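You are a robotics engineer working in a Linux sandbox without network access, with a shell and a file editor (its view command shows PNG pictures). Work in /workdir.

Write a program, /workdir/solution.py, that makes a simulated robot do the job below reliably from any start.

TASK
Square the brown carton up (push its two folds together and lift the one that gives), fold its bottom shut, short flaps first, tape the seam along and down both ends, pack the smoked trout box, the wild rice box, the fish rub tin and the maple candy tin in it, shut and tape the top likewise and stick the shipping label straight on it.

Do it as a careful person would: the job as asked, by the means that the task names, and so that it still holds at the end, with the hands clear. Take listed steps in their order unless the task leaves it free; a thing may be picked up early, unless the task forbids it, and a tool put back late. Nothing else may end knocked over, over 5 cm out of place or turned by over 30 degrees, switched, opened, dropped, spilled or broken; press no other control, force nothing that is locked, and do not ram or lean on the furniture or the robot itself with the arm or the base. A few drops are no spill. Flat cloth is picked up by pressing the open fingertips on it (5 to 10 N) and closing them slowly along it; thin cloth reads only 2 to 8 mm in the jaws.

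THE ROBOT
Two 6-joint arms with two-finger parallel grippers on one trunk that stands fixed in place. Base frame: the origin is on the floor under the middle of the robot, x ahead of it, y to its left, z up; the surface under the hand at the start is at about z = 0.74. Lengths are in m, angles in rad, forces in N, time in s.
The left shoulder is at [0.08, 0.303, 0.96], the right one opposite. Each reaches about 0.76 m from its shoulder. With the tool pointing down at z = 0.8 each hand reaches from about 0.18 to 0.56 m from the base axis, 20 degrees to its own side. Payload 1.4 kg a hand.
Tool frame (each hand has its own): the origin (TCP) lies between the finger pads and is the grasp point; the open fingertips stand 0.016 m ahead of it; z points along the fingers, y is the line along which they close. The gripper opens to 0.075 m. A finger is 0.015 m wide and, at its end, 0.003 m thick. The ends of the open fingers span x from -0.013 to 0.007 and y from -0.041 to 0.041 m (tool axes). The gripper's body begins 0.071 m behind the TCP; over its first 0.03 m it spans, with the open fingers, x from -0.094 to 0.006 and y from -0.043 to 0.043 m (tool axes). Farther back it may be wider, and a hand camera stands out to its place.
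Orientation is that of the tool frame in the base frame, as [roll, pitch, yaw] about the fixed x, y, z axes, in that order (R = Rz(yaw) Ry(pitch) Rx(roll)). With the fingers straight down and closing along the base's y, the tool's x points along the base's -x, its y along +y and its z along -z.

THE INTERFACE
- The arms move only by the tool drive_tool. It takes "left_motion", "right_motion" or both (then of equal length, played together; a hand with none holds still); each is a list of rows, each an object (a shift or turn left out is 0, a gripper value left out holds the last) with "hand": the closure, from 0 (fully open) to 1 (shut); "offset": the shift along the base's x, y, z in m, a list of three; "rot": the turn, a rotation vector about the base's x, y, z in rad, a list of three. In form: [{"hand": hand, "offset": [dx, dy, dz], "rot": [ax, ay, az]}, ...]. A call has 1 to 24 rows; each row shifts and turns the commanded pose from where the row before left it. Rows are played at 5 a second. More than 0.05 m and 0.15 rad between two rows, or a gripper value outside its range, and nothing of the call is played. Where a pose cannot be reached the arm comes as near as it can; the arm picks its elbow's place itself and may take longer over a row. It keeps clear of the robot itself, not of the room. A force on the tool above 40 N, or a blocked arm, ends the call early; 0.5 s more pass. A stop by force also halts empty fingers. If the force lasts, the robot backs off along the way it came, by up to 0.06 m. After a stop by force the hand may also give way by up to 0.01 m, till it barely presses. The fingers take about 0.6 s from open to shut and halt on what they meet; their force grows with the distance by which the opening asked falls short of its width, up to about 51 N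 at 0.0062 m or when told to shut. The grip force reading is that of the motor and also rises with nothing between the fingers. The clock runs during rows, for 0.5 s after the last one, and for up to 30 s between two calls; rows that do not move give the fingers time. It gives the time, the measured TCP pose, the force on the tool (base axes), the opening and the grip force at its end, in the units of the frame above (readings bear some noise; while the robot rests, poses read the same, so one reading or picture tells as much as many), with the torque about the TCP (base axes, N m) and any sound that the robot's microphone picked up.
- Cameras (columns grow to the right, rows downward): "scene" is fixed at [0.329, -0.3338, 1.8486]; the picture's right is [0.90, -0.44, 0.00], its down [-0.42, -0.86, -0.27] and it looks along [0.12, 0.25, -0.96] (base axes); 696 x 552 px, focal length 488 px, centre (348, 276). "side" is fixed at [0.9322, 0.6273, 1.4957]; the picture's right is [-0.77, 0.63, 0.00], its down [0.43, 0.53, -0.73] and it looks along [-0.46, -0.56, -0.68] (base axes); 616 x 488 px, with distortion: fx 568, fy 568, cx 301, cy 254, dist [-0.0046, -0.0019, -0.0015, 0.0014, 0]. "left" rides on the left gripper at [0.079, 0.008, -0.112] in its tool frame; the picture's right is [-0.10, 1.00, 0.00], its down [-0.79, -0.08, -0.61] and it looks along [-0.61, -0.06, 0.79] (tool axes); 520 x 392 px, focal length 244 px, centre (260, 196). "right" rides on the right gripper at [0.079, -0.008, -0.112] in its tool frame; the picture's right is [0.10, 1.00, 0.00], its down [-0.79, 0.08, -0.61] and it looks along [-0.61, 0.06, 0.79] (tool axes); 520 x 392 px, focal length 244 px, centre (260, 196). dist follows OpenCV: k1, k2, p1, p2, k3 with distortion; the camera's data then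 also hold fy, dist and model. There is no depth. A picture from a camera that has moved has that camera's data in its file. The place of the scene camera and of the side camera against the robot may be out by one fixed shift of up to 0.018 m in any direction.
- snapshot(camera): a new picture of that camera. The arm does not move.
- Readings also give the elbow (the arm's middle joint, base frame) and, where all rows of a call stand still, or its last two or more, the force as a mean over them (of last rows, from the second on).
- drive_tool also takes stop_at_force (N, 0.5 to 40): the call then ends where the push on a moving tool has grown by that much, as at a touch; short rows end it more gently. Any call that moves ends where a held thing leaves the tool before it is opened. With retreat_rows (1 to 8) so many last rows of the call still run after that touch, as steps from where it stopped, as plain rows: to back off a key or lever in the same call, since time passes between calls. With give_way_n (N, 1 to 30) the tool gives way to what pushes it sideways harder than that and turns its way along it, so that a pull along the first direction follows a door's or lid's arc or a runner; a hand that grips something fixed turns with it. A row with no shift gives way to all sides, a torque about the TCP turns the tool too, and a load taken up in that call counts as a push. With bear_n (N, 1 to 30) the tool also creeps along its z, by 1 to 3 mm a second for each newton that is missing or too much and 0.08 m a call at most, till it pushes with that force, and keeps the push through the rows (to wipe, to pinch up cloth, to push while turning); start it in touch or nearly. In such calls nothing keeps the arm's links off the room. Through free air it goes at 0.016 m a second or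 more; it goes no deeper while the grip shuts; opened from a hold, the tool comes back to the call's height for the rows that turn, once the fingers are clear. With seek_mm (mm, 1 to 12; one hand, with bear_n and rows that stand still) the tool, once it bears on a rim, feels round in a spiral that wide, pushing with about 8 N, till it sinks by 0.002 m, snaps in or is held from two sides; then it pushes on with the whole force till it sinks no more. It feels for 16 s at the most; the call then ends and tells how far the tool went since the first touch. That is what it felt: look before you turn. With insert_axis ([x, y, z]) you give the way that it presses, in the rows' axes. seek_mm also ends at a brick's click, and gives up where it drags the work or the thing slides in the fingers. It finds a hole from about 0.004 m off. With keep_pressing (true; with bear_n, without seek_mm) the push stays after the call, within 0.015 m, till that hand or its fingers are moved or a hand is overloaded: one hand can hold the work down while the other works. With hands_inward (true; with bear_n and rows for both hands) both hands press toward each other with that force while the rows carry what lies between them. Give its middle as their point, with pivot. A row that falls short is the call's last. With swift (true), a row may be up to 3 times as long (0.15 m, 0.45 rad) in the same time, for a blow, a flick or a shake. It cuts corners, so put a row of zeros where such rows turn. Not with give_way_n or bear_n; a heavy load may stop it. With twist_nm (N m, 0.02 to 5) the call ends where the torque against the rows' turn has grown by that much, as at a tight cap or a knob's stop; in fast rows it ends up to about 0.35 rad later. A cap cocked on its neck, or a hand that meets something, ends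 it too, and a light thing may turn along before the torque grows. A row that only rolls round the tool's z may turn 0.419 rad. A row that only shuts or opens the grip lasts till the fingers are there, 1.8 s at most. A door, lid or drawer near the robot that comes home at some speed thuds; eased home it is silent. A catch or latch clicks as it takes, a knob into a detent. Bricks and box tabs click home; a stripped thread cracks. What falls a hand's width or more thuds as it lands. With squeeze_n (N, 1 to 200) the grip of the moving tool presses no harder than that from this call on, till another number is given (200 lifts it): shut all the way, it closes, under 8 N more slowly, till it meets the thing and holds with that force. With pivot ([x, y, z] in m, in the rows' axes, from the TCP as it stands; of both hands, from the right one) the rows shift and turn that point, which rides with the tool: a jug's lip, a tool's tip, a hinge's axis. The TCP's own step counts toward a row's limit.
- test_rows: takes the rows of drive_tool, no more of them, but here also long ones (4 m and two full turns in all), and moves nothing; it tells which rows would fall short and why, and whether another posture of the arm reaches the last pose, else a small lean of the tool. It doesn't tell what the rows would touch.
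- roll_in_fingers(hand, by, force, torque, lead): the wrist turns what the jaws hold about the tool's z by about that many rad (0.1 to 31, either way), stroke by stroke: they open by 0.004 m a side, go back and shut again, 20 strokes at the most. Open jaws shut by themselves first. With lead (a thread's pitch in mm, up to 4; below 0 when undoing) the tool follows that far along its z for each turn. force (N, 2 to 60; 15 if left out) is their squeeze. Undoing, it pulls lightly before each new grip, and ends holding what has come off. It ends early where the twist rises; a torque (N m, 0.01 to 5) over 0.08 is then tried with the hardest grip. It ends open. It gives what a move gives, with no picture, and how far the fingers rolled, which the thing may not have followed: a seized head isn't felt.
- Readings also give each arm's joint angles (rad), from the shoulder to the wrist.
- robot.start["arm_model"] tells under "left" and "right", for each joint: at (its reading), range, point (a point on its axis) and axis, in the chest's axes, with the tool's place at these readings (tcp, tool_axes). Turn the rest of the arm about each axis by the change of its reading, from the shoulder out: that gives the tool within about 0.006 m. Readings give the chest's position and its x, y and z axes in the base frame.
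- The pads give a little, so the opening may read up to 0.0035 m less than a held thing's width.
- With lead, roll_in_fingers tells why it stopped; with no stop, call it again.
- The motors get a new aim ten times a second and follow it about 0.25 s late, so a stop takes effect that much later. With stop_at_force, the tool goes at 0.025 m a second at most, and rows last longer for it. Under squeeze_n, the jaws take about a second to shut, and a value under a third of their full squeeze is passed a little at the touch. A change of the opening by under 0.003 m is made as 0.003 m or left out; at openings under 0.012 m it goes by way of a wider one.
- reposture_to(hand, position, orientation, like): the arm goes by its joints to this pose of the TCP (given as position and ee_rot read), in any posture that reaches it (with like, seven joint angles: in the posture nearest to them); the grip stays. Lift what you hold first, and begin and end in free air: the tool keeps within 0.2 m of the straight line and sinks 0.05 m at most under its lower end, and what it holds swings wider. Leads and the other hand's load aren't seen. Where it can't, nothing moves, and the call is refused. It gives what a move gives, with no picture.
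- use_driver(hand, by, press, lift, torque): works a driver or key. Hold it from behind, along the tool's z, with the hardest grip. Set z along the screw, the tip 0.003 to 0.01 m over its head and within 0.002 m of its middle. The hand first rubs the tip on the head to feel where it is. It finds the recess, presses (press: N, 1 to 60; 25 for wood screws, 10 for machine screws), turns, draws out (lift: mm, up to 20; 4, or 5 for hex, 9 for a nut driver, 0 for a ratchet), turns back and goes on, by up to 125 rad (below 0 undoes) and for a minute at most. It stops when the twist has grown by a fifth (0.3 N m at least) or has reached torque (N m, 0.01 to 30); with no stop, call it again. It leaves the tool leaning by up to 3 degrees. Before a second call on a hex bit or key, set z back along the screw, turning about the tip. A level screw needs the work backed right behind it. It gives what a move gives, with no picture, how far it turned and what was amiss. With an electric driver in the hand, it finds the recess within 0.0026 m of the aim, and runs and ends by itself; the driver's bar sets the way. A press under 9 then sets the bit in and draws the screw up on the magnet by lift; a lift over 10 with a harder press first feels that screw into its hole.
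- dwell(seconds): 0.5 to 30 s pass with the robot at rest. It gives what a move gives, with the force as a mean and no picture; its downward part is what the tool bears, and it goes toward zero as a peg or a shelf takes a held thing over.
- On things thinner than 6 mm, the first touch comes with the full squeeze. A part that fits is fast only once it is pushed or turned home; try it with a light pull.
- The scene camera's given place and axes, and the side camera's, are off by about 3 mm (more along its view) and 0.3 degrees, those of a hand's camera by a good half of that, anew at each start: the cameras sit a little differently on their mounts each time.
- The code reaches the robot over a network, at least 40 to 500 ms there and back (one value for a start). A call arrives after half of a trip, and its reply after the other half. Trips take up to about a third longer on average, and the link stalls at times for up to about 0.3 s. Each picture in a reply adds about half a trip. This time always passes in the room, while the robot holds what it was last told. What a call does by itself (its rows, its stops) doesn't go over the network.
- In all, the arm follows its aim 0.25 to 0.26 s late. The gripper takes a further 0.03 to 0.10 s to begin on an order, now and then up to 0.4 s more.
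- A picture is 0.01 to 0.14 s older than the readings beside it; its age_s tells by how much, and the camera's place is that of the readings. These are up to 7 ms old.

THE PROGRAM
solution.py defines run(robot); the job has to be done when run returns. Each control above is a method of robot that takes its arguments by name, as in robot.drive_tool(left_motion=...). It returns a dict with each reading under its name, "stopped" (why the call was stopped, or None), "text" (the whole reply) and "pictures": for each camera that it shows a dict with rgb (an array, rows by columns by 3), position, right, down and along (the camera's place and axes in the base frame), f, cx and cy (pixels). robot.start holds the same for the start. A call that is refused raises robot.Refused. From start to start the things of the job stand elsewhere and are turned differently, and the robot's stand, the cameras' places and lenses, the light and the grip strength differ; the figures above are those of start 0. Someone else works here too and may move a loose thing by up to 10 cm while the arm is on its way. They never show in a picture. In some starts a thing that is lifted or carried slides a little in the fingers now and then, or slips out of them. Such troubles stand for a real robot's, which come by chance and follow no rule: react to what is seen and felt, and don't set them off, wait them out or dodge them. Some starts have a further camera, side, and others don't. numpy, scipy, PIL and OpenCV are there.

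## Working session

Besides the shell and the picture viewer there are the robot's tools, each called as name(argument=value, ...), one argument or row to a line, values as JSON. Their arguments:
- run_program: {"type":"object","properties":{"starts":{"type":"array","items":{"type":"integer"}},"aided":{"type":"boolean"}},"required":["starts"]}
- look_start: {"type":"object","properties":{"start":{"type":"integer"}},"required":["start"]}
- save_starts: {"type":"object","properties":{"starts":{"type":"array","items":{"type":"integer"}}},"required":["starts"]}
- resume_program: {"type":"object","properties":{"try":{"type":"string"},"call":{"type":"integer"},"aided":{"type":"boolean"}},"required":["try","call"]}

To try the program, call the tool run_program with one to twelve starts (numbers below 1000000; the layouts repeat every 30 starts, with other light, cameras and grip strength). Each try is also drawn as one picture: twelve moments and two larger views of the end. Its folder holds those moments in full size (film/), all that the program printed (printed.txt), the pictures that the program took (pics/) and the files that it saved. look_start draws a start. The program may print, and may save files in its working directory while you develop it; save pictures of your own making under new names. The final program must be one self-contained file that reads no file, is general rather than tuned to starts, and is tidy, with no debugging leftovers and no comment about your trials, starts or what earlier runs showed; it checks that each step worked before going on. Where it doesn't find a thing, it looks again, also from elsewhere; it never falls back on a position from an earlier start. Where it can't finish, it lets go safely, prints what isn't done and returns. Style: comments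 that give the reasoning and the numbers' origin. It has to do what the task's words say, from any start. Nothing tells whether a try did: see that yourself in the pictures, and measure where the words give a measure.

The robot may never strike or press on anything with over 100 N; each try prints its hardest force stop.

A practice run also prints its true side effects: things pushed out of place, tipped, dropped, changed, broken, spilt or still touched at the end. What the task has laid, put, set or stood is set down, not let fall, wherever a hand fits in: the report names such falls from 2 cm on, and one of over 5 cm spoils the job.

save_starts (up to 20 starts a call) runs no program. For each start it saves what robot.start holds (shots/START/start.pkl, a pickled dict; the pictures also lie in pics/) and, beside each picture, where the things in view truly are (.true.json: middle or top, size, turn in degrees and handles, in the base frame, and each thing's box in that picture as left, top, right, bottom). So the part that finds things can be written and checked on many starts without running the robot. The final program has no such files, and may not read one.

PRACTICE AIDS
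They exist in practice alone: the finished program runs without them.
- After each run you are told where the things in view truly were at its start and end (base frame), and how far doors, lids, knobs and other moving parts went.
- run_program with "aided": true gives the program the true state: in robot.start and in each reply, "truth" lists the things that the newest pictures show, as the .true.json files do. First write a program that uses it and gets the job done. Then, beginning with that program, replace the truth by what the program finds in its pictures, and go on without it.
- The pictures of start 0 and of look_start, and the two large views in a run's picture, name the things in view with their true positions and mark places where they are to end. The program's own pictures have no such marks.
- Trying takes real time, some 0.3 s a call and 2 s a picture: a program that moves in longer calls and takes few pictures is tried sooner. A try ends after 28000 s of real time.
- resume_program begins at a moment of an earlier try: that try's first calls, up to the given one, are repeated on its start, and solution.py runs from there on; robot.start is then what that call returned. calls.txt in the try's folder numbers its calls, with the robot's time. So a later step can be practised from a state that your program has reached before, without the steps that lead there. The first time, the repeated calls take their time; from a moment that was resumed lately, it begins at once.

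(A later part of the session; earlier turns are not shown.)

```bash
cd /workdir && cat parts/30_calibration.py parts/40_vision.py parts/45_carton_vision.py
```

```text
# ---------------------------------------------------------------- calibration

# The joints read up to some degrees off and the scene camera is shifted. Both follow from
# pictures of the same things from many postures, by a bundle adjustment.

# The shut fingers and the gripper's body, as a hand camera sees them.
HAND_IN_PICTURE = np.array([(259, 145), (303, 175), (348, 240), (353, 285), (408, 285), (413, 392),
                            (121, 392), (111, 285), (181, 280), (186, 230), (231, 175)])


def level(yaw, dip, roll):
    """Fingers towards ahead(yaw), dipping a little; roll 0 has the camera below them."""
    z = turn(ahead(yaw + 90), dip) @ ahead(yaw)
    return turn(z, roll) @ frame(z, -Z)


# For the left hand; the right takes their mirror images. They work each wrist joint through
# its range, and keep 0.15 m over the things on the table and 0.1 m short of the leaflet.
LOOKOUTS = [(vec(0.25, 0.35, 1.0), down()), (vec(0.40, 0.45, 0.97), down(20, 15)),
            (vec(0.40, 0.28, 0.95), down(70, 10)), (vec(0.38, 0.15, 1.0), down(0, 20)),
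            (vec(0.42, 0.0, 1.0), down(-90, 40)), (vec(0.40, 0.10, 0.93), down(0, 10, -30)),
            (vec(0.42, 0.05, 0.95), level(-70, 25, 60)), (vec(0.45, 0.05, 1.0), level(0, 20, 60)),
            (vec(0.45, 0.2, 1.0), level(0, 30, -60))]


def lookout(hand, p, R):
    mirror = np.diag([1, SIDE[hand], 1])
    return Way(mirror @ p, mirror @ R @ mirror, 1)


def features(view):
    mask = np.full(view.rgb.shape[:2], 255, np.uint8)
    if view.hand:
        cv2.fillPoly(mask, [HAND_IN_PICTURE], 0)
    sift = cv2.SIFT_create(1500, contrastThreshold=0.025)
    points, marks = sift.detectAndCompute(cv2.cvtColor(view.rgb, cv2.COLOR_RGB2GRAY), mask)
    if len(points) < 12:
        return np.zeros((0, 3)), np.zeros((0, 128), np.float32)
    # SIFT doubles the picture first, which shifts its points by a quarter of a pixel.
    return view.bearings([vec(*k.pt) - 0.25 for k in points]), np.sqrt(marks / marks.sum(1, keepdims=True))


def matches(view_a, found_a, view_b, found_b):
    """Pairs of features that are alike, and that fit one motion near the one that was read."""
    (rays_a, marks_a), (rays_b, marks_b) = found_a, found_b
    if not len(rays_a) or not len(rays_b):
        return []
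    distance = 1 - marks_a @ marks_b.T
    i, j = np.arange(len(rays_a)), distance.argmin(1)
    best, second = np.partition(distance, 1, axis=1)[:, :2].T
    normals = np.cross(rays_a @ view_a.R.T, view_b.p - view_a.p)
    miss = np.abs((normals * (rays_b[j] @ view_b.R.T)).sum(1)) / (np.linalg.norm(normals, axis=1) + 1e-9)
    good = (distance.argmin(0)[j] == i) & (best < 0.64 * second) & (miss < 0.12)
    i, j = i[good], j[good]
    if len(i) < 12:
        return []
    _, fits = cv2.findEssentialMat(rays_a[i, :2] / rays_a[i, 2:], rays_b[j, :2] / rays_b[j, 2:],
                                   np.eye(3), cv2.RANSAC, 0.999, 0.005)
    if fits is None or np.count_nonzero(fits) < 12:
        return []
    return list(zip(i[fits.ravel() > 0], j[fits.ravel() > 0]))


def tracks(views):
    """Points seen in three views or more: for each sighting, its point, view and bearing."""
    found = [features(view) for view in views]
    groups = {}
    for a, b in itertools.combinations(range(len(views)), 2):
        for i, j in matches(views[a], found[a], views[b], found[b]):
            joined = groups.get((a, i), frozenset([(a, i)])) | groups.get((b, j), {(b, j)})
            groups.update(dict.fromkeys(joined, joined))
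    groups = [g for g in set(groups.values()) if len(g) >= 3 and len(dict(g)) == len(g)]
    if len(groups) < 40:
        raise Failed("too little is seen to calibrate the arms")
    sightings = [(k, v, found[v][0][i]) for k, group in enumerate(groups) for v, i in group]
    return [np.array(column) for column in zip(*sightings)]


def adjust(views):
    """The errors that explain the views best, and the median miss in pixels that remains.

    Each camera gets 15 numbers: its mount's shift and turn, its arm's joint offsets and shift.
    """
    point, seen_in, bearing = tracks(views)
    focal = np.array([view.f for view in views])[seen_in]
    block = {None: 0, "left": 1, "right": 2}
    # How large they may be, after the robot's description. The scene camera has no arm.
    of_hand = [0.0015] * 3 + [0.003] * 3 + [0.01] * 3 + [0.04] * 3 + [0.015] * 3
    spread = np.array([[0.01] * 3 + [0.005] * 3 + [0] * 9, of_hand, of_hand])
    free = spread > 0
    homes = {hand: inverse(hand, vec(0.35, 0.3 * side, 0.9), DOWN)[0] for hand, side in SIDE.items()}

    def errors(x):
        table = np.zeros(spread.shape)
        table[free] = x * spread[free]
        return table

    def misses(x, weight):
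        table = errors(x)
        poses = [view.place(*np.split(table[block[view.hand]], [6, 12])) for view in views]
        origin, axes = (np.array(column)[seen_in] for column in zip(*poses))
        rays = np.einsum("nij,nj->ni", axes, bearing)
        across = (np.eye(3) - rays[:, :, None] * rays[:, None]) * weight[:, None, None]
        normal, side = np.zeros((point.max() + 1, 3, 3)), np.zeros((point.max() + 1, 3, 1))
        np.add.at(normal, point, across)
        np.add.at(side, point, across @ origin[..., None])
        sight = np.linalg.solve(normal + 1e-3 * np.eye(3), side)[point, :, 0] - origin
        depth = (sight * rays).sum(1)
        return np.cross(sight, rays) * (focal / np.linalg.norm(sight, axis=1))[:, None], depth

    def residuals(x, trust, weight):
        # Pictures leave open a shift of everything together. The arms settle it: ahead of its
        # shoulder, fingers down, a TCP is where it reads but for some millimetres.
        drift = []
        for hand, q in homes.items():
            _, offsets, shift = np.split(errors(x)[block[hand]], [6, 12])
            drift.append(forward(hand, q + offsets)[0] + shift - forward(hand, q)[0] - HOME_BIAS)
        return np.concatenate([(misses(x, weight)[0] * np.sqrt(trust)[:, None]).ravel() / 0.5,
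                               np.ravel(drift) / 0.0015, x])

    x, weight = np.zeros(free.sum()), focal ** 2
    for scale in (20, 20, 8, 8, 3, 3, 1.5, 1.5, 1, 1):  # pixels; wrong matches fade out with it
        miss, depth = misses(x, weight)
        trust = (depth > 0) / (1 + (miss ** 2).sum(1) / scale ** 2) ** 2 + 1e-6
        weight = trust * (focal / np.clip(depth, 0.1, 5)) ** 2
        r = residuals(x, trust, weight)
        slopes = np.stack([residuals(x + d, trust, weight) - r for d in np.eye(len(x)) * 1e-3], 1) / 1e-3
        x = x - np.linalg.solve(slopes.T @ slopes, slopes.T @ r)
    return errors(x), np.median(np.linalg.norm(misses(x, weight)[0], axis=1))


HOME_BIAS = vec(0.002, 0, 0.003)


def calibrate(rig):
    """Correct the arms and the cameras; return all the views that were taken for it."""
    rig.park(*SIDE)
    views = [rig.look()]
    for hand in SIDE:
        for p, R in LOOKOUTS:
            ways = rig.arms[hand].swing(lookout(hand, p, R))
            rig.travel(**{hand: ways + [Way(), Way()]})  # two rows to come to rest
            views.append(rig.look(hand))
        rig.park(hand)
    table, miss = adjust(views)
    if miss > 1:
        raise Failed("the cameras could not be calibrated")
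    for camera, row in zip(("scene", *SIDE), table):
        rig.mounts[camera] = row[:6]
        if camera in SIDE:
            arm = rig.arms[camera]
            arm.offsets, arm.shift = row[6:12], row[12:]
            arm.q, (arm.p, arm.R) = arm.true_q(), arm.pose()
    return [view.corrected(rig.mounts[view.hand or "scene"], rig.arms.get(view.hand)) for view in views]


# ---------------------------------------------------------------- finding things

# Where a thing is: its reference point on the table and its heading.
Place = namedtuple("Place", "p heading")
Good = namedtuple("Good", "name colour length width height")
TROUT = Good("smoked trout box", "red", 0.12, 0.052, 0.028)
RICE = Good("wild rice box", "green", 0.10, 0.05, 0.036)
FISH_RUB = Good("fish rub tin", "yellow", 0.053, 0.053, 0.039)
MAPLE = Good("maple candy tin", "blue", 0.053, 0.053, 0.039)
GOODS = (TROUT, RICE, FISH_RUB, MAPLE)

# The carton: half its length and width, the height of its walls, the depth of its flaps.
HALF_L, HALF_W, WALL, FLAP = 0.11, 0.08, 0.101, 0.08
FLAT_HALF = (WALL / 2 + FLAP, HALF_L + HALF_W)

# The gun lying on its side, from its handle's middle, with x towards the roller.
GUN_AXIS = TABLE + 0.029
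ROLL, ROLLER = vec(0.131, 0.027, 0), vec(0.238, -0.033, 0)
LABEL_HEIGHT = TABLE + 0.075


class Colours:
    """A view's colours against the blue table's, which takes out the cast and the exposure."""

    def __init__(self, view):
        logs = np.log(cv2.GaussianBlur(view.rgb.astype(np.float32), (0, 0), 0.7) + 8)
        x, y = np.meshgrid(np.linspace(0.33, 0.75, 40), np.linspace(-0.62, 0.62, 100))
        table = sample(logs, view.project(np.stack([x, y, 0 * x + TABLE], -1))).reshape(-1, 3)
        table = table[(table[:, 2] - table[:, 0] > 0.1) & (table[:, 0] > math.log(50))]
        logs -= np.median(table, 0) if len(table) else np.median(logs, (0, 1))
        warm, light = logs[..., 0] - logs[..., 2], logs.mean(-1)
        green = logs[..., 1] - (logs[..., 0] + logs[..., 2]) / 2
        self.light = light
        # Each bound lies between the two colours that it parts. Grey is at a warmth of 0.25.
        table = (np.abs(warm) < 0.13) & (np.abs(green) < 0.06) & (np.abs(light + 0.15) < 0.45)
        # White print on blue blends to the table's colour, but only in thin lines.
        self.table = cv2.morphologyEx(table.astype(np.uint8), cv2.MORPH_OPEN, np.ones((5, 5), np.uint8)) > 0
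        # Glare pales a colour but leaves its hue: red is at 5 degrees, the tape roll 30, the
        # carton 33, yellow 45, green 123 and blue -142. The table has a fullness of 0.22.
        r, g, b = np.moveaxis(np.exp(logs + vec(-0.125, 0, 0.125)), -1, 0)
        hue = np.degrees(np.arctan2(math.sqrt(3) * (g - b), 2 * r - g - b))
        full = 1 - np.minimum(np.minimum(r, g), b) / np.maximum(np.maximum(r, g), b)
        self.blue = (np.abs(hue + 142) < 20) & (full > 0.33)
        self.red = (np.abs(hue) < 17) & (full > 0.35)
        self.green = (np.abs(hue - 120) < 45) & (full > 0.12) & (light > -1.1)
        self.yellow = (np.abs(hue - 50) < 10) & (full > 0.5)
        self.tan = (np.abs(hue - 30) < 10) & (full > 0.28)
        self.orange = self.tan & (full > 0.56)
        self.brown = self.tan & ~self.orange
        self.white = (light > 0.33) & (warm < 0.48)
        self.dark = (light < -0.1) & (warm > 0.1) & (warm < 0.5) & (np.abs(green) < 0.08)


def sample(image, pixels):
    pixels = pixels.astype(np.float32)
    return cv2.remap(image.astype(np.float32), pixels[..., 0], pixels[..., 1], cv2.INTER_LINEAR)


def block(half_x, half_y, bottom, top):
    return np.array(list(itertools.product((-half_x, half_x), (-half_y, half_y), (bottom, top))))


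def drum(radius, bottom, top):
    return np.array([at_height(ahead(a) * radius, z) for a in range(0, 360, 24) for z in (bottom, top)])


def is_tin(good):
    return good.length == good.width


def shape_of(good):
    """A shape is a list of convex solids, each given by its corners."""
    if is_tin(good):
        return [drum(good.width / 2, 0, good.height)]
    return [block(good.length / 2, good.width / 2, 0, good.height)]


GUN_SHAPE = [block(0.066, 0.012, 0.016, 0.042) + X * 0.005, drum(0.055, 0.005, 0.053) + ROLL]
LABEL_SHAPE = [block(0.057, 0.038, LABEL_HEIGHT - TABLE, LABEL_HEIGHT - TABLE)]
FLAT_SHAPE = [block(*FLAT_HALF, 0.001, 0.01)]


def placed(shape, x, y, heading):
    R = turn(Z, heading)
    return [solid @ R.T + (x, y, TABLE) for solid in shape]


def put(shape, place):
    return placed(shape, *place.p[:2], place.heading)


def outline(view, solids):
    """The solids' picture: a window of the view, and how much of each pixel in it they cover."""
    pixels = [np.clip(view.project(solid), -2000, 2000) for solid in solids]
    size = view.rgb.shape[1::-1]
    low = np.clip(np.vstack(pixels).min(0) - 1, 0, np.subtract(size, 1)).astype(int)
    high = np.clip(np.vstack(pixels).max(0) + 3, low + 1, size).astype(int)
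    mask = np.zeros((high - low)[::-1], np.uint8)
    for corners in pixels:
        cv2.fillConvexPoly(mask, cv2.convexHull(((corners - low) * 16).astype(np.int32)), 255, cv2.LINE_AA, 4)
    return np.s_[low[1]:high[1], low[0]:high[0]], mask * np.float32(1 / 255)


def covered(view, image, solids):
    window, mask = outline(view, solids)
    return float((image[window] * mask).sum())


def share(view, image, solids):
    """The mean of an image over the solids, counting what is outside the view as nothing."""
    whole = max(cv2.contourArea(cv2.convexHull(view.project(solid).astype(np.float32))) for solid in solids)
    return covered(view, image, solids) / max(outline(view, solids)[1].sum(), whole, 1)


def climb(score, start, steps, halvings=5):
    """Pattern search for a maximum, in ever smaller steps."""
    best, value = np.array(start, float), score(start)
    for size in 0.5 ** np.arange(halvings):
        for _ in range(30):
            before = value
            for step in np.vstack([np.diag(steps), -np.diag(steps)]) * size:
                trial = score(best + step)
                if trial > value:
                    best, value = best + step, trial
            if value == before:
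                break
    return best, value


def fit_shape(view, evidence, shape, seed, headings):
    """The place near seed where the shape covers most evidence, tried from several headings."""
    evidence = cv2.GaussianBlur(evidence.astype(np.float32), (0, 0), 1.0)

    def score(pose):
        return covered(view, evidence, placed(shape, *pose))

    starts = sorted(((*seed(heading)[:2], heading) for heading in headings), key=score)[-2:]
    (x, y, heading), _ = max((climb(score, start, (0.008, 0.008, 6)) for start in starts), key=lambda r: r[1])
    return Place(vec(x, y, TABLE), heading)


def blobs(view, mask, z, least, gap=0.012):
    """The middles at height z of a mask's patches on the table, largest first. least is in m2."""
    pixel = norm(view.p - view.on_plane(view.centre, z)) / view.f
    near = cv2.dilate(mask.astype(np.uint8), np.ones((int(gap / pixel) + 1,) * 2, np.uint8))
    count, labels = cv2.connectedComponents(near)
    points = view.on_plane(np.c_[columns, rows], z)
    inside = (np.abs(points[:, 0] - 0.5) < 0.33) & (np.abs(points[:, 1]) < 0.8)
    points, labels = points[inside], labels[rows, columns][inside]
    areas = np.bincount(labels, (np.linalg.norm(points - view.p, axis=1) / view.f) ** 2, count)
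    return [points[labels == k].mean(0) for k in np.argsort(-areas) if areas[k] > least]


def spot_good(view, good):
    colours = Colours(view)
    own = getattr(colours, good.colour)
    # The print and the lid's rim count a little; what belongs to other things counts against.
    evidence = np.where(own, 1, np.where(colours.table | colours.brown, -1, np.where(colours.dark, 0, 0.6)))
    shape = shape_of(good)
    for middle in blobs(view, own, TABLE + good.height * 0.8, 0.0003)[:4]:
        place = fit_shape(view, evidence, shape, lambda _: middle, [0] if is_tin(good) else range(0, 180, 15))
        solids = put(shape, place)
        around = put([shape[0] * (1.7, 1.7, 1)], place)
        # The gun is blue too: its handle runs on past a tin's rim, and its hub lies in the roll.
        gun = good is MAPLE and (covered(view, own, around) > 1.3 * covered(view, own, solids)
                                 or share(view, colours.orange, around) > 0.12)
        if not gun and share(view, own, solids) > 0.15 and share(view, evidence, solids) > 0.5:
            return place
    return None


def spot_gun(view):
    """By the blue hub in its roll of tape, and the blue handle beside that."""
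    colours = Colours(view)
    evidence = np.where(colours.orange | colours.blue, 1, np.where(colours.table, -1, np.where(colours.brown, 0, 0.3)))
    for middle in blobs(view, colours.blue, TABLE + 0.055, 0.0008, gap=0.002)[:5]:
        if share(view, colours.tan, placed([drum(0.052, 0.053, 0.053)], *middle[:2], 0)) > 0.2:
            place = fit_shape(view, evidence, GUN_SHAPE, lambda h: middle - turn(Z, h) @ ROLL, range(-180, 180, 6))
            handle, roll = put(GUN_SHAPE, place)
            if (share(view, colours.blue, [handle]) > 0.15 and share(view, colours.table, [handle]) < 0.25
                    and share(view, colours.tan | colours.blue, [roll]) > 0.6):
                return place
    return None


def spot_label(view):
    """Its heading points along it away from the robot: the end that stands out is the near one."""
    colours = Colours(view)
    for middle in blobs(view, colours.white, LABEL_HEIGHT, 0.003, gap=0.004)[:6]:
        # Close the print, which is thinner than 12 mm.
        size = int(0.012 * view.f / norm(middle - view.p)) // 2 * 2 + 1
        paper = cv2.morphologyEx(colours.white.astype(np.uint8), cv2.MORPH_CLOSE, np.ones((size, size), np.uint8))
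        place = fit_shape(view, paper * 2.0 - 1, LABEL_SHAPE, lambda _: middle, range(-90, 90, 15))
        inner, outer = (put([LABEL_SHAPE[0] * (k, k, 1)], place) for k in (1, 1.4))
        # It is the one white patch of just its size that has the black feeder around it.
        if (share(view, paper, inner) > 0.85 and covered(view, paper, outer) < 1.12 * covered(view, paper, inner)
                and share(view, colours.dark, outer) > 0.12):
            return Place(place.p, wrap(place.heading, 180))
    return None


def table_in_view(view, colours):
    """The pixels that have the table behind them. The floor around it is as brown as the carton."""
    mask = np.zeros(colours.table.shape, np.uint8)
    patches, count = ndimage.label(colours.table)
    if count:
        sizes = np.bincount(patches[colours.table])
        rows, columns = np.nonzero(sizes[patches] > 0.05 * sizes.max())
        cv2.fillConvexPoly(mask, cv2.convexHull(np.c_[columns, rows].astype(np.int32)), 1)
    return mask > 0


def spot_flat(view):
    """The flat carton's middle, headed so that its short upper panel is on the left."""
    colours = Colours(view)
    card = colours.brown & table_in_view(view, colours)
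    evidence = np.where(colours.table, -1, card)
    solid = cv2.erode(card.astype(np.uint8), np.ones((7, 7), np.uint8)) > 0
    for middle in blobs(view, solid, TABLE + 0.01, 0.02)[:2]:
        place = fit_shape(view, evidence, FLAT_SHAPE, lambda _: middle, range(-90, 90, 10))
        if share(view, evidence, put(FLAT_SHAPE, place)) > 0.5:
            # The slots between the upper flaps are dark lines 0.03 m to the left of the middle.
            def slots(heading):
                grid = np.array([[(x, y, 0.01) for x in (-0.115, -0.1, -0.085, -0.07, 0.07, 0.085, 0.1, 0.115)]
                                 for y in np.arange(0.02, 0.041, 0.001)])
                lines = sample(colours.light, view.project(placed([grid], *place.p[:2], heading)[0]))
                return (lines - np.median(lines, 0)).mean(1).min()

            return Place(place.p, wrap(min((place.heading, place.heading + 180), key=slots)))
    return None


def carton_evidence(view):
    """Card in any light counts for the carton and bare table against it; the rest may hide either."""
    colours = Colours(view)
    return np.where(colours.table, -1.0, colours.tan * table_in_view(view, colours))


def lying_tube(slant):
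    """Squared up and still lying; slant is the short walls' angle from the table."""
    foot = block(FLAT_HALF[0], HALF_L + 0.002, 0, 0)
    return [np.vstack([foot, foot + turn(X, -slant) @ Y * -2 * HALF_W + Z * 0.004])]


def standing(rim, angles, skew=0.0):
    """The walls up to the rim, and the near, far, right and left flaps, folded in by angles."""
    sides = ((-X, HALF_W, HALF_L), (X, HALF_W, HALF_L), (-Y, HALF_L, HALF_W), (Y, HALF_L, HALF_W))
    solids = []
    for (out, distance, half), angle in zip(sides, angles):
        hinge = out * (distance + 0.001) + np.outer((-half, half), np.cross(Z, out)) + Z * (rim - TABLE)
        a = math.radians(angle)
        solids.append(np.vstack([hinge, hinge * (1, 1, 0)]))
        solids.append(np.vstack([hinge, hinge + FLAP * (Z * math.cos(a) - out * math.sin(a))]))
    if rim < TABLE + WALL + FLAP / 2:  # upright, it has its bottom
        solids.append(block(HALF_W, HALF_L, 0, 0.008))
    return [solid + np.outer(solid[:, 0], Y) * math.radians(skew) for solid in solids]


def shut(top):
    return [block(HALF_W + 0.002, HALF_L + 0.002, 0, top - TABLE)]


def fit_carton(view, shape, guess, extras=(), spreads=(), reach=0.12):
    """Fit shape(*extras) near the guess. Each extra may stray by about its spread.

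    Returns the place, the extras, and the share of the outline that is card less that which is table.
    """
    evidence = cv2.GaussianBlur(carton_evidence(view).astype(np.float32), (0, 0), 1.0)
    pixel = norm(view.p - guess.p) / view.f

    def score(x):
        strain = (((x[3:] - np.array(extras)) / spreads) ** 2).sum() if extras else 0
        return covered(view, evidence, placed(shape(*x[3:]), *x[:3])) * pixel ** 2 - 2e-5 * strain

    shifts = np.arange(-reach, reach + 0.001, 0.03)
    starts = [vec(guess.p[0] + dx, guess.p[1] + dy, guess.heading, *extras) for dx in shifts for dy in shifts]
    x, _ = climb(score, max(starts, key=score), (0.012, 0.012, 6, *spreads), halvings=6)
    return Place(vec(*x[:2], TABLE), x[2]), x[3:], share(view, evidence, placed(shape(*x[3:]), *x[:3]))


def lookout_over(hand, p):
    """A pose, above all that stands on the table, from which the hand's camera sees p."""
    out = at_height(p - shoulder(hand), 0)
    reach = np.clip(norm(out) - 0.08, 0.2, 0.36)
    pitch = math.degrees(math.atan2(norm(out) - reach, 1.0 - TABLE))
    return Way(at_height(shoulder(hand) + unit(out) * reach, 1.0), down(heading_of(out), pitch), 0)


def find(rig, what, spot, hand, near=(), view=None):
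    """Look from above; failing that, with the hand's camera, where it was and over its side."""
    found = spot(view or rig.look())
    others = [vec(x, y * SIDE[hand], TABLE) for x, y in ((0.45, 0.45), (0.3, 0.35), (0.6, 0.3), (0.35, 0.6))]
    for p in [*near, *others]:
        if not found:
            rig.travel(**{hand: rig.arms[hand].swing(lookout_over(hand, p)) + [Way(), Way()]})
            found = spot(rig.look(hand))
    rig.park(hand)
    if not found:
        raise Failed(f"the {what} is nowhere to be seen")
    return found


def still_there(rig, shape, place, camera="scene"):
    """Whatever hides part of a thing, bare table shows in its outline only if it was moved.

    Glare can look like table, so a place at which the thing was then found again is trusted.
    """
    if any(norm(place.p - p) < 0.006 for p in rig.doubted):
        return True
    view = rig.look(camera)
    if share(view, Colours(view).table, put(shape, place)) < 0.12:
        return True
    rig.doubted.append(place.p)
    return False
```

```bash
cd /workdir; cat dev.py; cat devsol.py; cat rp.py; cat lg st mk; cat ed.py
```

```text
# Development harness: records every call, logs moves against the truth, replays records for resuming.
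import sys,os,pickle,traceback,copy,time,glob
import numpy as np, cv2
import sol
from sol import *
class Diverged(BaseException): pass
def pack_reply(r):
    r=dict(r)
    if r.get('pictures'): r['pictures']={k:dict(v,rgb=cv2.imencode('.png',np.asarray(v['rgb']),[cv2.IMWRITE_PNG_COMPRESSION,1])[1]) for k,v in r['pictures'].items()}
    return r
def unpack_reply(r):
    r=dict(r)
    if r.get('pictures'): r['pictures']={k:dict(v,rgb=cv2.imdecode(v['rgb'],1)) for k,v in r['pictures'].items()}
    return r
def load(d):
    """all records of a run, with those of the runs that it resumed"""
    out={}
    with open(d+'/rec.pkl','rb') as f:
        while True:
            try: x=pickle.load(f)
            except Exception: break
            if x[0]=='parent': out.update({n:v for n,v in load(x[1]).items() if n<=x[2]})
            else: out[x[0]]=x[1:]
    return out
def same(a,b):
    if isinstance(a,dict): return isinstance(b,dict) and a.keys()==b.keys() and all(same(a[k],b[k]) for k in a)
    if isinstance(a,list): return isinstance(b,list) and len(a)==len(b) and all(map(same,a,b))
    if isinstance(a,float): return abs(a-b)<TOL[0]
    return a==b
EXP=[]; LAST=[1e9]; TOL=[2e-4]; SNAPS={}; PEEK={}
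class Refused(Exception): pass
class Proxy:
    def __init__(s,robot,rec=None,upto=0,n=0,out=None):
        s.robot,s.rec,s.upto,s.n,s.out=robot,rec,upto,n,out
        s.Refused=robot.Refused if robot else Refused
        s.start=unpack_reply(rec[0][2]) if rec else robot.start
        s.real=rec[upto][2].get('real',upto) if rec else 0; s.truth={}; s.time=0; s.note(s.start)
        if out and not rec: s.write((0,'start',{},pack_reply(s.start)))
    def peek(s,cam,name):
        s.real+=1
        try: cv2.imwrite('peek_%s_%s.png'%(name,cam),np.asarray(s.robot.snapshot(camera=cam)['pictures'][cam]['rgb'])[...,::-1])
        except s.Refused: s.real-=1
    def write(s,x):
        with open(s.out,'ab') as f: pickle.dump(x,f)
    def note(s,r):
        s.time=r.get('time',s.time)
        if 'truth' in r: s.truth={t['name'].replace('brown carton ',''):t for t in r['truth']}
    def __getattr__(s,c):
        if c not in('drive_tool','snapshot','dwell'): raise AttributeError(c)
        def f(**a):
            if s.n<s.upto:
                c0,a0,r=s.rec[s.n+1]
                if not s.robot and (c0!=c or not same(a0,a)): raise Diverged()
                r=unpack_reply(r)
            elif not s.robot or s.n>=LAST[0]: raise Diverged()
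            else:
                r=getattr(s.robot,c)(**a); s.real+=1; s.write((s.n+1,c,a,dict(pack_reply(r),real=s.real)))
                for cam in SNAPS.get(s.n+1,()): s.peek(cam,'%d'%(s.n+1))
            s.n+=1; s.note(r); return r
        return f
LOG=['log.txt']
def log(*a):
    with open(LOG[0],'a') as f: print(*a,file=f)
def where(depth=2,skip=('move','play','travel','roll','call','look','wrapped','settle','park','let_go')):
    f=sys._getframe(depth); o=[]
    while f and len(o)<1:
        if f.f_code.co_filename.endswith(('sol.py','solution.py')) and f.f_code.co_name not in skip and f.f_code.co_name[0]!='<': o.append('%s:%d'%(f.f_code.co_name,f.f_lineno))
        f=f.f_back
    return '<'.join(o)
def mm(v): return ','.join('%d'%round(x*1e3) for x in v)
def carton(T):
    """true middle, heading"""
    if 'left wall' in T and 'right wall' in T:
        l,r=vec(*T['left wall']['centre']),vec(*T['right wall']['centre'])
        return (l+r)/2,wrap(heading_of(l-r)-90,180)
def state(T):
    c=carton(T); o=''
    if c: o='c %s h%.1f t%d w%.0f'%(mm(c[0]),c[1],T.get('brown carton',{}).get('tilt',-1),T['left wall']['now'])
    for e in('bottom','top'):
        a=[T.get('%s %s flap'%(w,e),{}).get('now') for w in('left','right','front','back')]
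        if any(x is not None and abs(x)>1.5 for x in a) and not all(x is None or abs(x-90)<1.5 for x in a): o+=' %s[%s]'%(e[0].upper(),' '.join('-' if x is None else '%.0f'%x for x in a))
    return o
def thing(T,n):
    t=T.get(n)
    return '%s y%d t%d'%(mm(t['handles'][0] if 'handles' in t else t['centre']),t['yaw'],t['tilt']) if t else '-'
def show(x):
    if isinstance(x,Place): return '%s h%.1f'%(mm(x.p[:2]),x.heading)
    if isinstance(x,(tuple,list,np.ndarray)): return '('+' '.join(map(show,x))+')'
    if isinstance(x,(float,np.floating)): return '%.3g'%x
    return str(x)
def instrument(px):
    M=Rig.move; last=['']
    def wrapped(self,left=None,right=None,*a,**k):
        if EXP and px.n>=px.upto:
            f=sys._getframe(1); L={}
            while f: L={**f.f_locals,**L}; f=f.f_back
            EXP.pop()(self,L); raise Diverged()
        n0=px.n; h0=len(self.heard)
        try: return M(self,left,right,*a,**k)
        finally:
            w=where(); o='%d %.0fs %s'%(px.n,px.time,w)+('*' if sys._getframe(1).f_code.co_name=='settle' else '')
            for h,ways in(('left',left),('right',right)):
                if ways is not None: A=self.arms[h]; o+=' %s[%s r%.0f w%.1f]'%(h[0].upper(),mm(A.lag()),math.degrees(norm(rotvec(A.pose()[1]@A.R.T))),A.opening*1e3)+(' D%d'%(norm(A.sent[0]-A.pose()[0])*1e3) if norm(A.sent[0]-A.pose()[0])>.08 else '')
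            s=state(px.truth)
            if any(k in w for k in('gun','set_down','lay_tape','tape_seam')): s+=' G '+thing(px.truth,'blue tape gun')
            if 'label' in w: s+=' Lb '+thing(px.truth,'shipping label')
            if any(k in w for k in('good','inside')): s+=' | '+' | '.join(thing(px.truth,g.name) for g in GOODS)
            if s!=last[0]: o+=' '+s
            if px.robot and px.n>px.upto:
                for key,cams in PEEK.items():
                    if w.startswith(key) and sys._getframe(1).f_code.co_name!='settle':
                        for cam in cams: px.peek(cam,'%d'%px.n)
            last[0]=s; log(o,self.heard[h0:].replace('\n',' ')[:60])
    Rig.move=wrapped
    def spy(name,true):
        F=getattr(sol,name)
        def wrapped(*a,**k):
            r=F(*a,**k); log('%d  = %s %s %s'%(px.n,name,show(r),true(*a))); return r
        setattr(sol,name,wrapped)
    spy('spot_good',lambda v,g:'%s %s T %s'%(v.hand or'',g.name[:5],thing(px.truth,g.name)))
    spy('spot_gun',lambda v:'%s T %s'%(v.hand or'',thing(px.truth,'blue tape gun')))
    spy('spot_label',lambda v:'%s T %s'%(v.hand or'',thing(px.truth,'shipping label')))
    def flat(v):
        t=px.truth.get('brown carton'); return 'T %s h%d'%(mm((vec(*t['centre'])-.08*ahead(t['yaw']+180))[:2]),wrap(t['yaw']+90)) if t else ''
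    spy('spot_flat',flat); spy('fit_carton',lambda *a:'T '+state(px.truth))
    for n in('still_there',)+tuple(getattr(sol,n).__name__ for n in dir(sol) if n.startswith('is_') and n!='is_tin'): spy(n,lambda *a:'')
    A=sol.adjust
    def adjust(views):
        key='/workdir/v/adj_%x.pkl'%int(sum(int(v.rgb[::7,::7].sum())*(i+1) for i,v in enumerate(views)))
        r=pickle.load(open(key,'rb')) if os.path.exists(key) else A(views); pickle.dump(r,open(key,'wb'))
        log('  = adjust miss %.2f scene %s'%(r[1],mm(r[0][0,:3])),*[np.degrees(r[0][i,6:12]).round(1) for i in(1,2)]); return r
    sol.adjust=adjust
def go(px,ck=None,stop=99,save=None,after=None):
    instrument(px)
    try:
        if ck: k0,px.n,rig,bench=pickle.load(open(ck,'rb')); rig.robot=px
        else: rig=Rig(px); k0=0; bench=survey(rig)
        for k,(name,step) in enumerate(STEPS):
            if k<k0: continue
            if save: rig.robot=None; pickle.dump((k,px.n,rig,bench),open(save,'wb')); rig.robot=px
            if k>=stop: break
            log('== %d %s (call %d, %.0f s)'%(k,name,px.n,px.time)); step(rig,bench)
        else: rig.park(*SIDE)
        if after: after(rig,bench)
        log('== END',px.n,px.time); ok='ok'
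    except Failed as e:
        ok='FAILED %s @%s'%(e,' '.join('%s:%d'%(f.name,f.lineno) for f in traceback.extract_tb(e.__traceback__)[1:] if f.name not in('wrapped','move','play'))); log('==',px.n,ok)
    except Exception: ok=traceback.format_exc()[-500:]; log(ok)
    if px.robot:
        print(px.n,ok[:200])
        if ok!='ok':
            for cam in('scene','side'):
                try: px.snapshot(camera=cam)
                except Exception: pass
def run(robot,stop=99,after=None,last=1e9):
    LAST[0]=last
    try: run1(robot,stop,after)
    except Diverged: pass
def run1(robot,stop,after):
    """resume/START.pkl, if there, says what to resume"""
    start=os.getcwd().split('_start')[-1]; cfg='/workdir/resume/%s.pkl'%start
    if robot.start['time']>0:
        parent,upto,ck=pickle.load(open(cfg,'rb')); px=Proxy(robot,load(parent),upto,out='rec.pkl'); px.write(('parent',parent,upto)); go(px,ck,stop,after=after)
    else: go(Proxy(robot,out='rec.pkl'),None,stop,after=after)
import sys; sys.path.insert(0,'/workdir')
import dev
def run(robot): dev.run(robot,STOP)
STOP=99
# rp.py RUN[_startS] [N]: replay offline with the current sol.py up to the first changed call (or N); prepares resume/S.pkl; log in v/rp.log
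import dev,sys,glob,pickle,os
a=sys.argv[1].split('_'); d=glob.glob('/workdir/runs/%s_start%s'%(a[0].zfill(3),a[1] if a[1:] else '*'))[0]; s=d.split('_start')[1]
rec=dev.load(d); N=int(sys.argv[2]) if sys.argv[2:] else max(rec)
if sys.argv[3:]: dev.TOL[0]=float(sys.argv[3])
dev.LOG[0]='/workdir/v/rp%s.log'%s; open(dev.LOG[0],'w'); ck='/workdir/resume/ck%s.pkl'%s
if os.path.exists(ck): os.remove(ck)
px=dev.Proxy(None,rec,N)
try: dev.go(px,save=ck); print('program ended at',px.n)
except dev.Diverged:
    import traceback; print('stops in',' '.join('%s:%d'%(f.name,f.lineno) for f in traceback.extract_tb(sys.exc_info()[2]) if f.filename.endswith('sol.py')))
pickle.dump((d,px.n,ck if os.path.exists(ck) else None),open('/workdir/resume/%s.pkl'%s,'wb')); print(os.path.basename(d),'n',px.n,'of',max(rec),'-> resume call',rec[px.n][2].get('real',px.n))
#!/bin/bash
# lg RUN_S from [to] : log lines without settles and calibration
d=$(ls -d /workdir/runs/$(printf %03d $((10#${1%_*})))_start${1#*_})
awk -v a=${2:-0} -v b=${3:-99999} '{n=($1=="==")?last:$1+0; last=n} n>=a&&n<=b' $d/log.txt | grep -v '^[0-9]* [0-9]*s [a-z_]*:[0-9]*\*' | grep -v ' calibrate:' | sed 's/^\([0-9]*\) [0-9]*s /\1 /; s/ w0.0//g; s/  */ /g' | cut -c1-${W:-190}
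#!/bin/bash
# st RUN_S STEP [count] [skip]: log from a step's start
d=$(ls -d /workdir/runs/$(printf %03d $((10#${1%_*})))_start${1#*_})
n=$(grep -h "^== $2 [a-z]" $d/log.txt | head -1 | sed 's/.*call \([0-9]*\).*/\1/'); m=$(grep -h "^== $(($2+1)) [a-z]" $d/log.txt | head -1 | sed 's/.*call \([0-9]*\).*/\1/')
W=${W:-140} ./lg $1 $((n+1+${4:-0})) $([ -n "$3" ] && echo $((n+$3+${4:-0})) || echo ${m:-99999}) | sed 's/ [a-z_]*_\([a-z]*\):/ \1:/; s/ t90 / /; s/ T\[[^]]*\]//'
#!/bin/bash
cd /workdir; cat parts/*.py > sol.py; python3 -m pyflakes sol.py 2>/dev/null; python3 -c "import sol"
# edit helper: rep('file prefix', old, new)
import glob
def rep(f,old,new,count=1):
    p=glob.glob('/workdir/parts/%s*'%f)[0]; s=open(p).read()
    assert s.count(old)>=1,('missing',f,old[:70])
    assert count!=1 or s.count(old)==1,('many',f,old[:70])
    open(p,'w').write(s.replace(old,new))
def between(f,a,b,new):
    """replace from the start of a up to the start of b"""
    p=glob.glob('/workdir/parts/%s*'%f)[0]; s=open(p).read(); i=s.index(a); j=s.index(b,i) if b else len(s)
    open(p,'w').write(s[:i]+new+s[j:])
```

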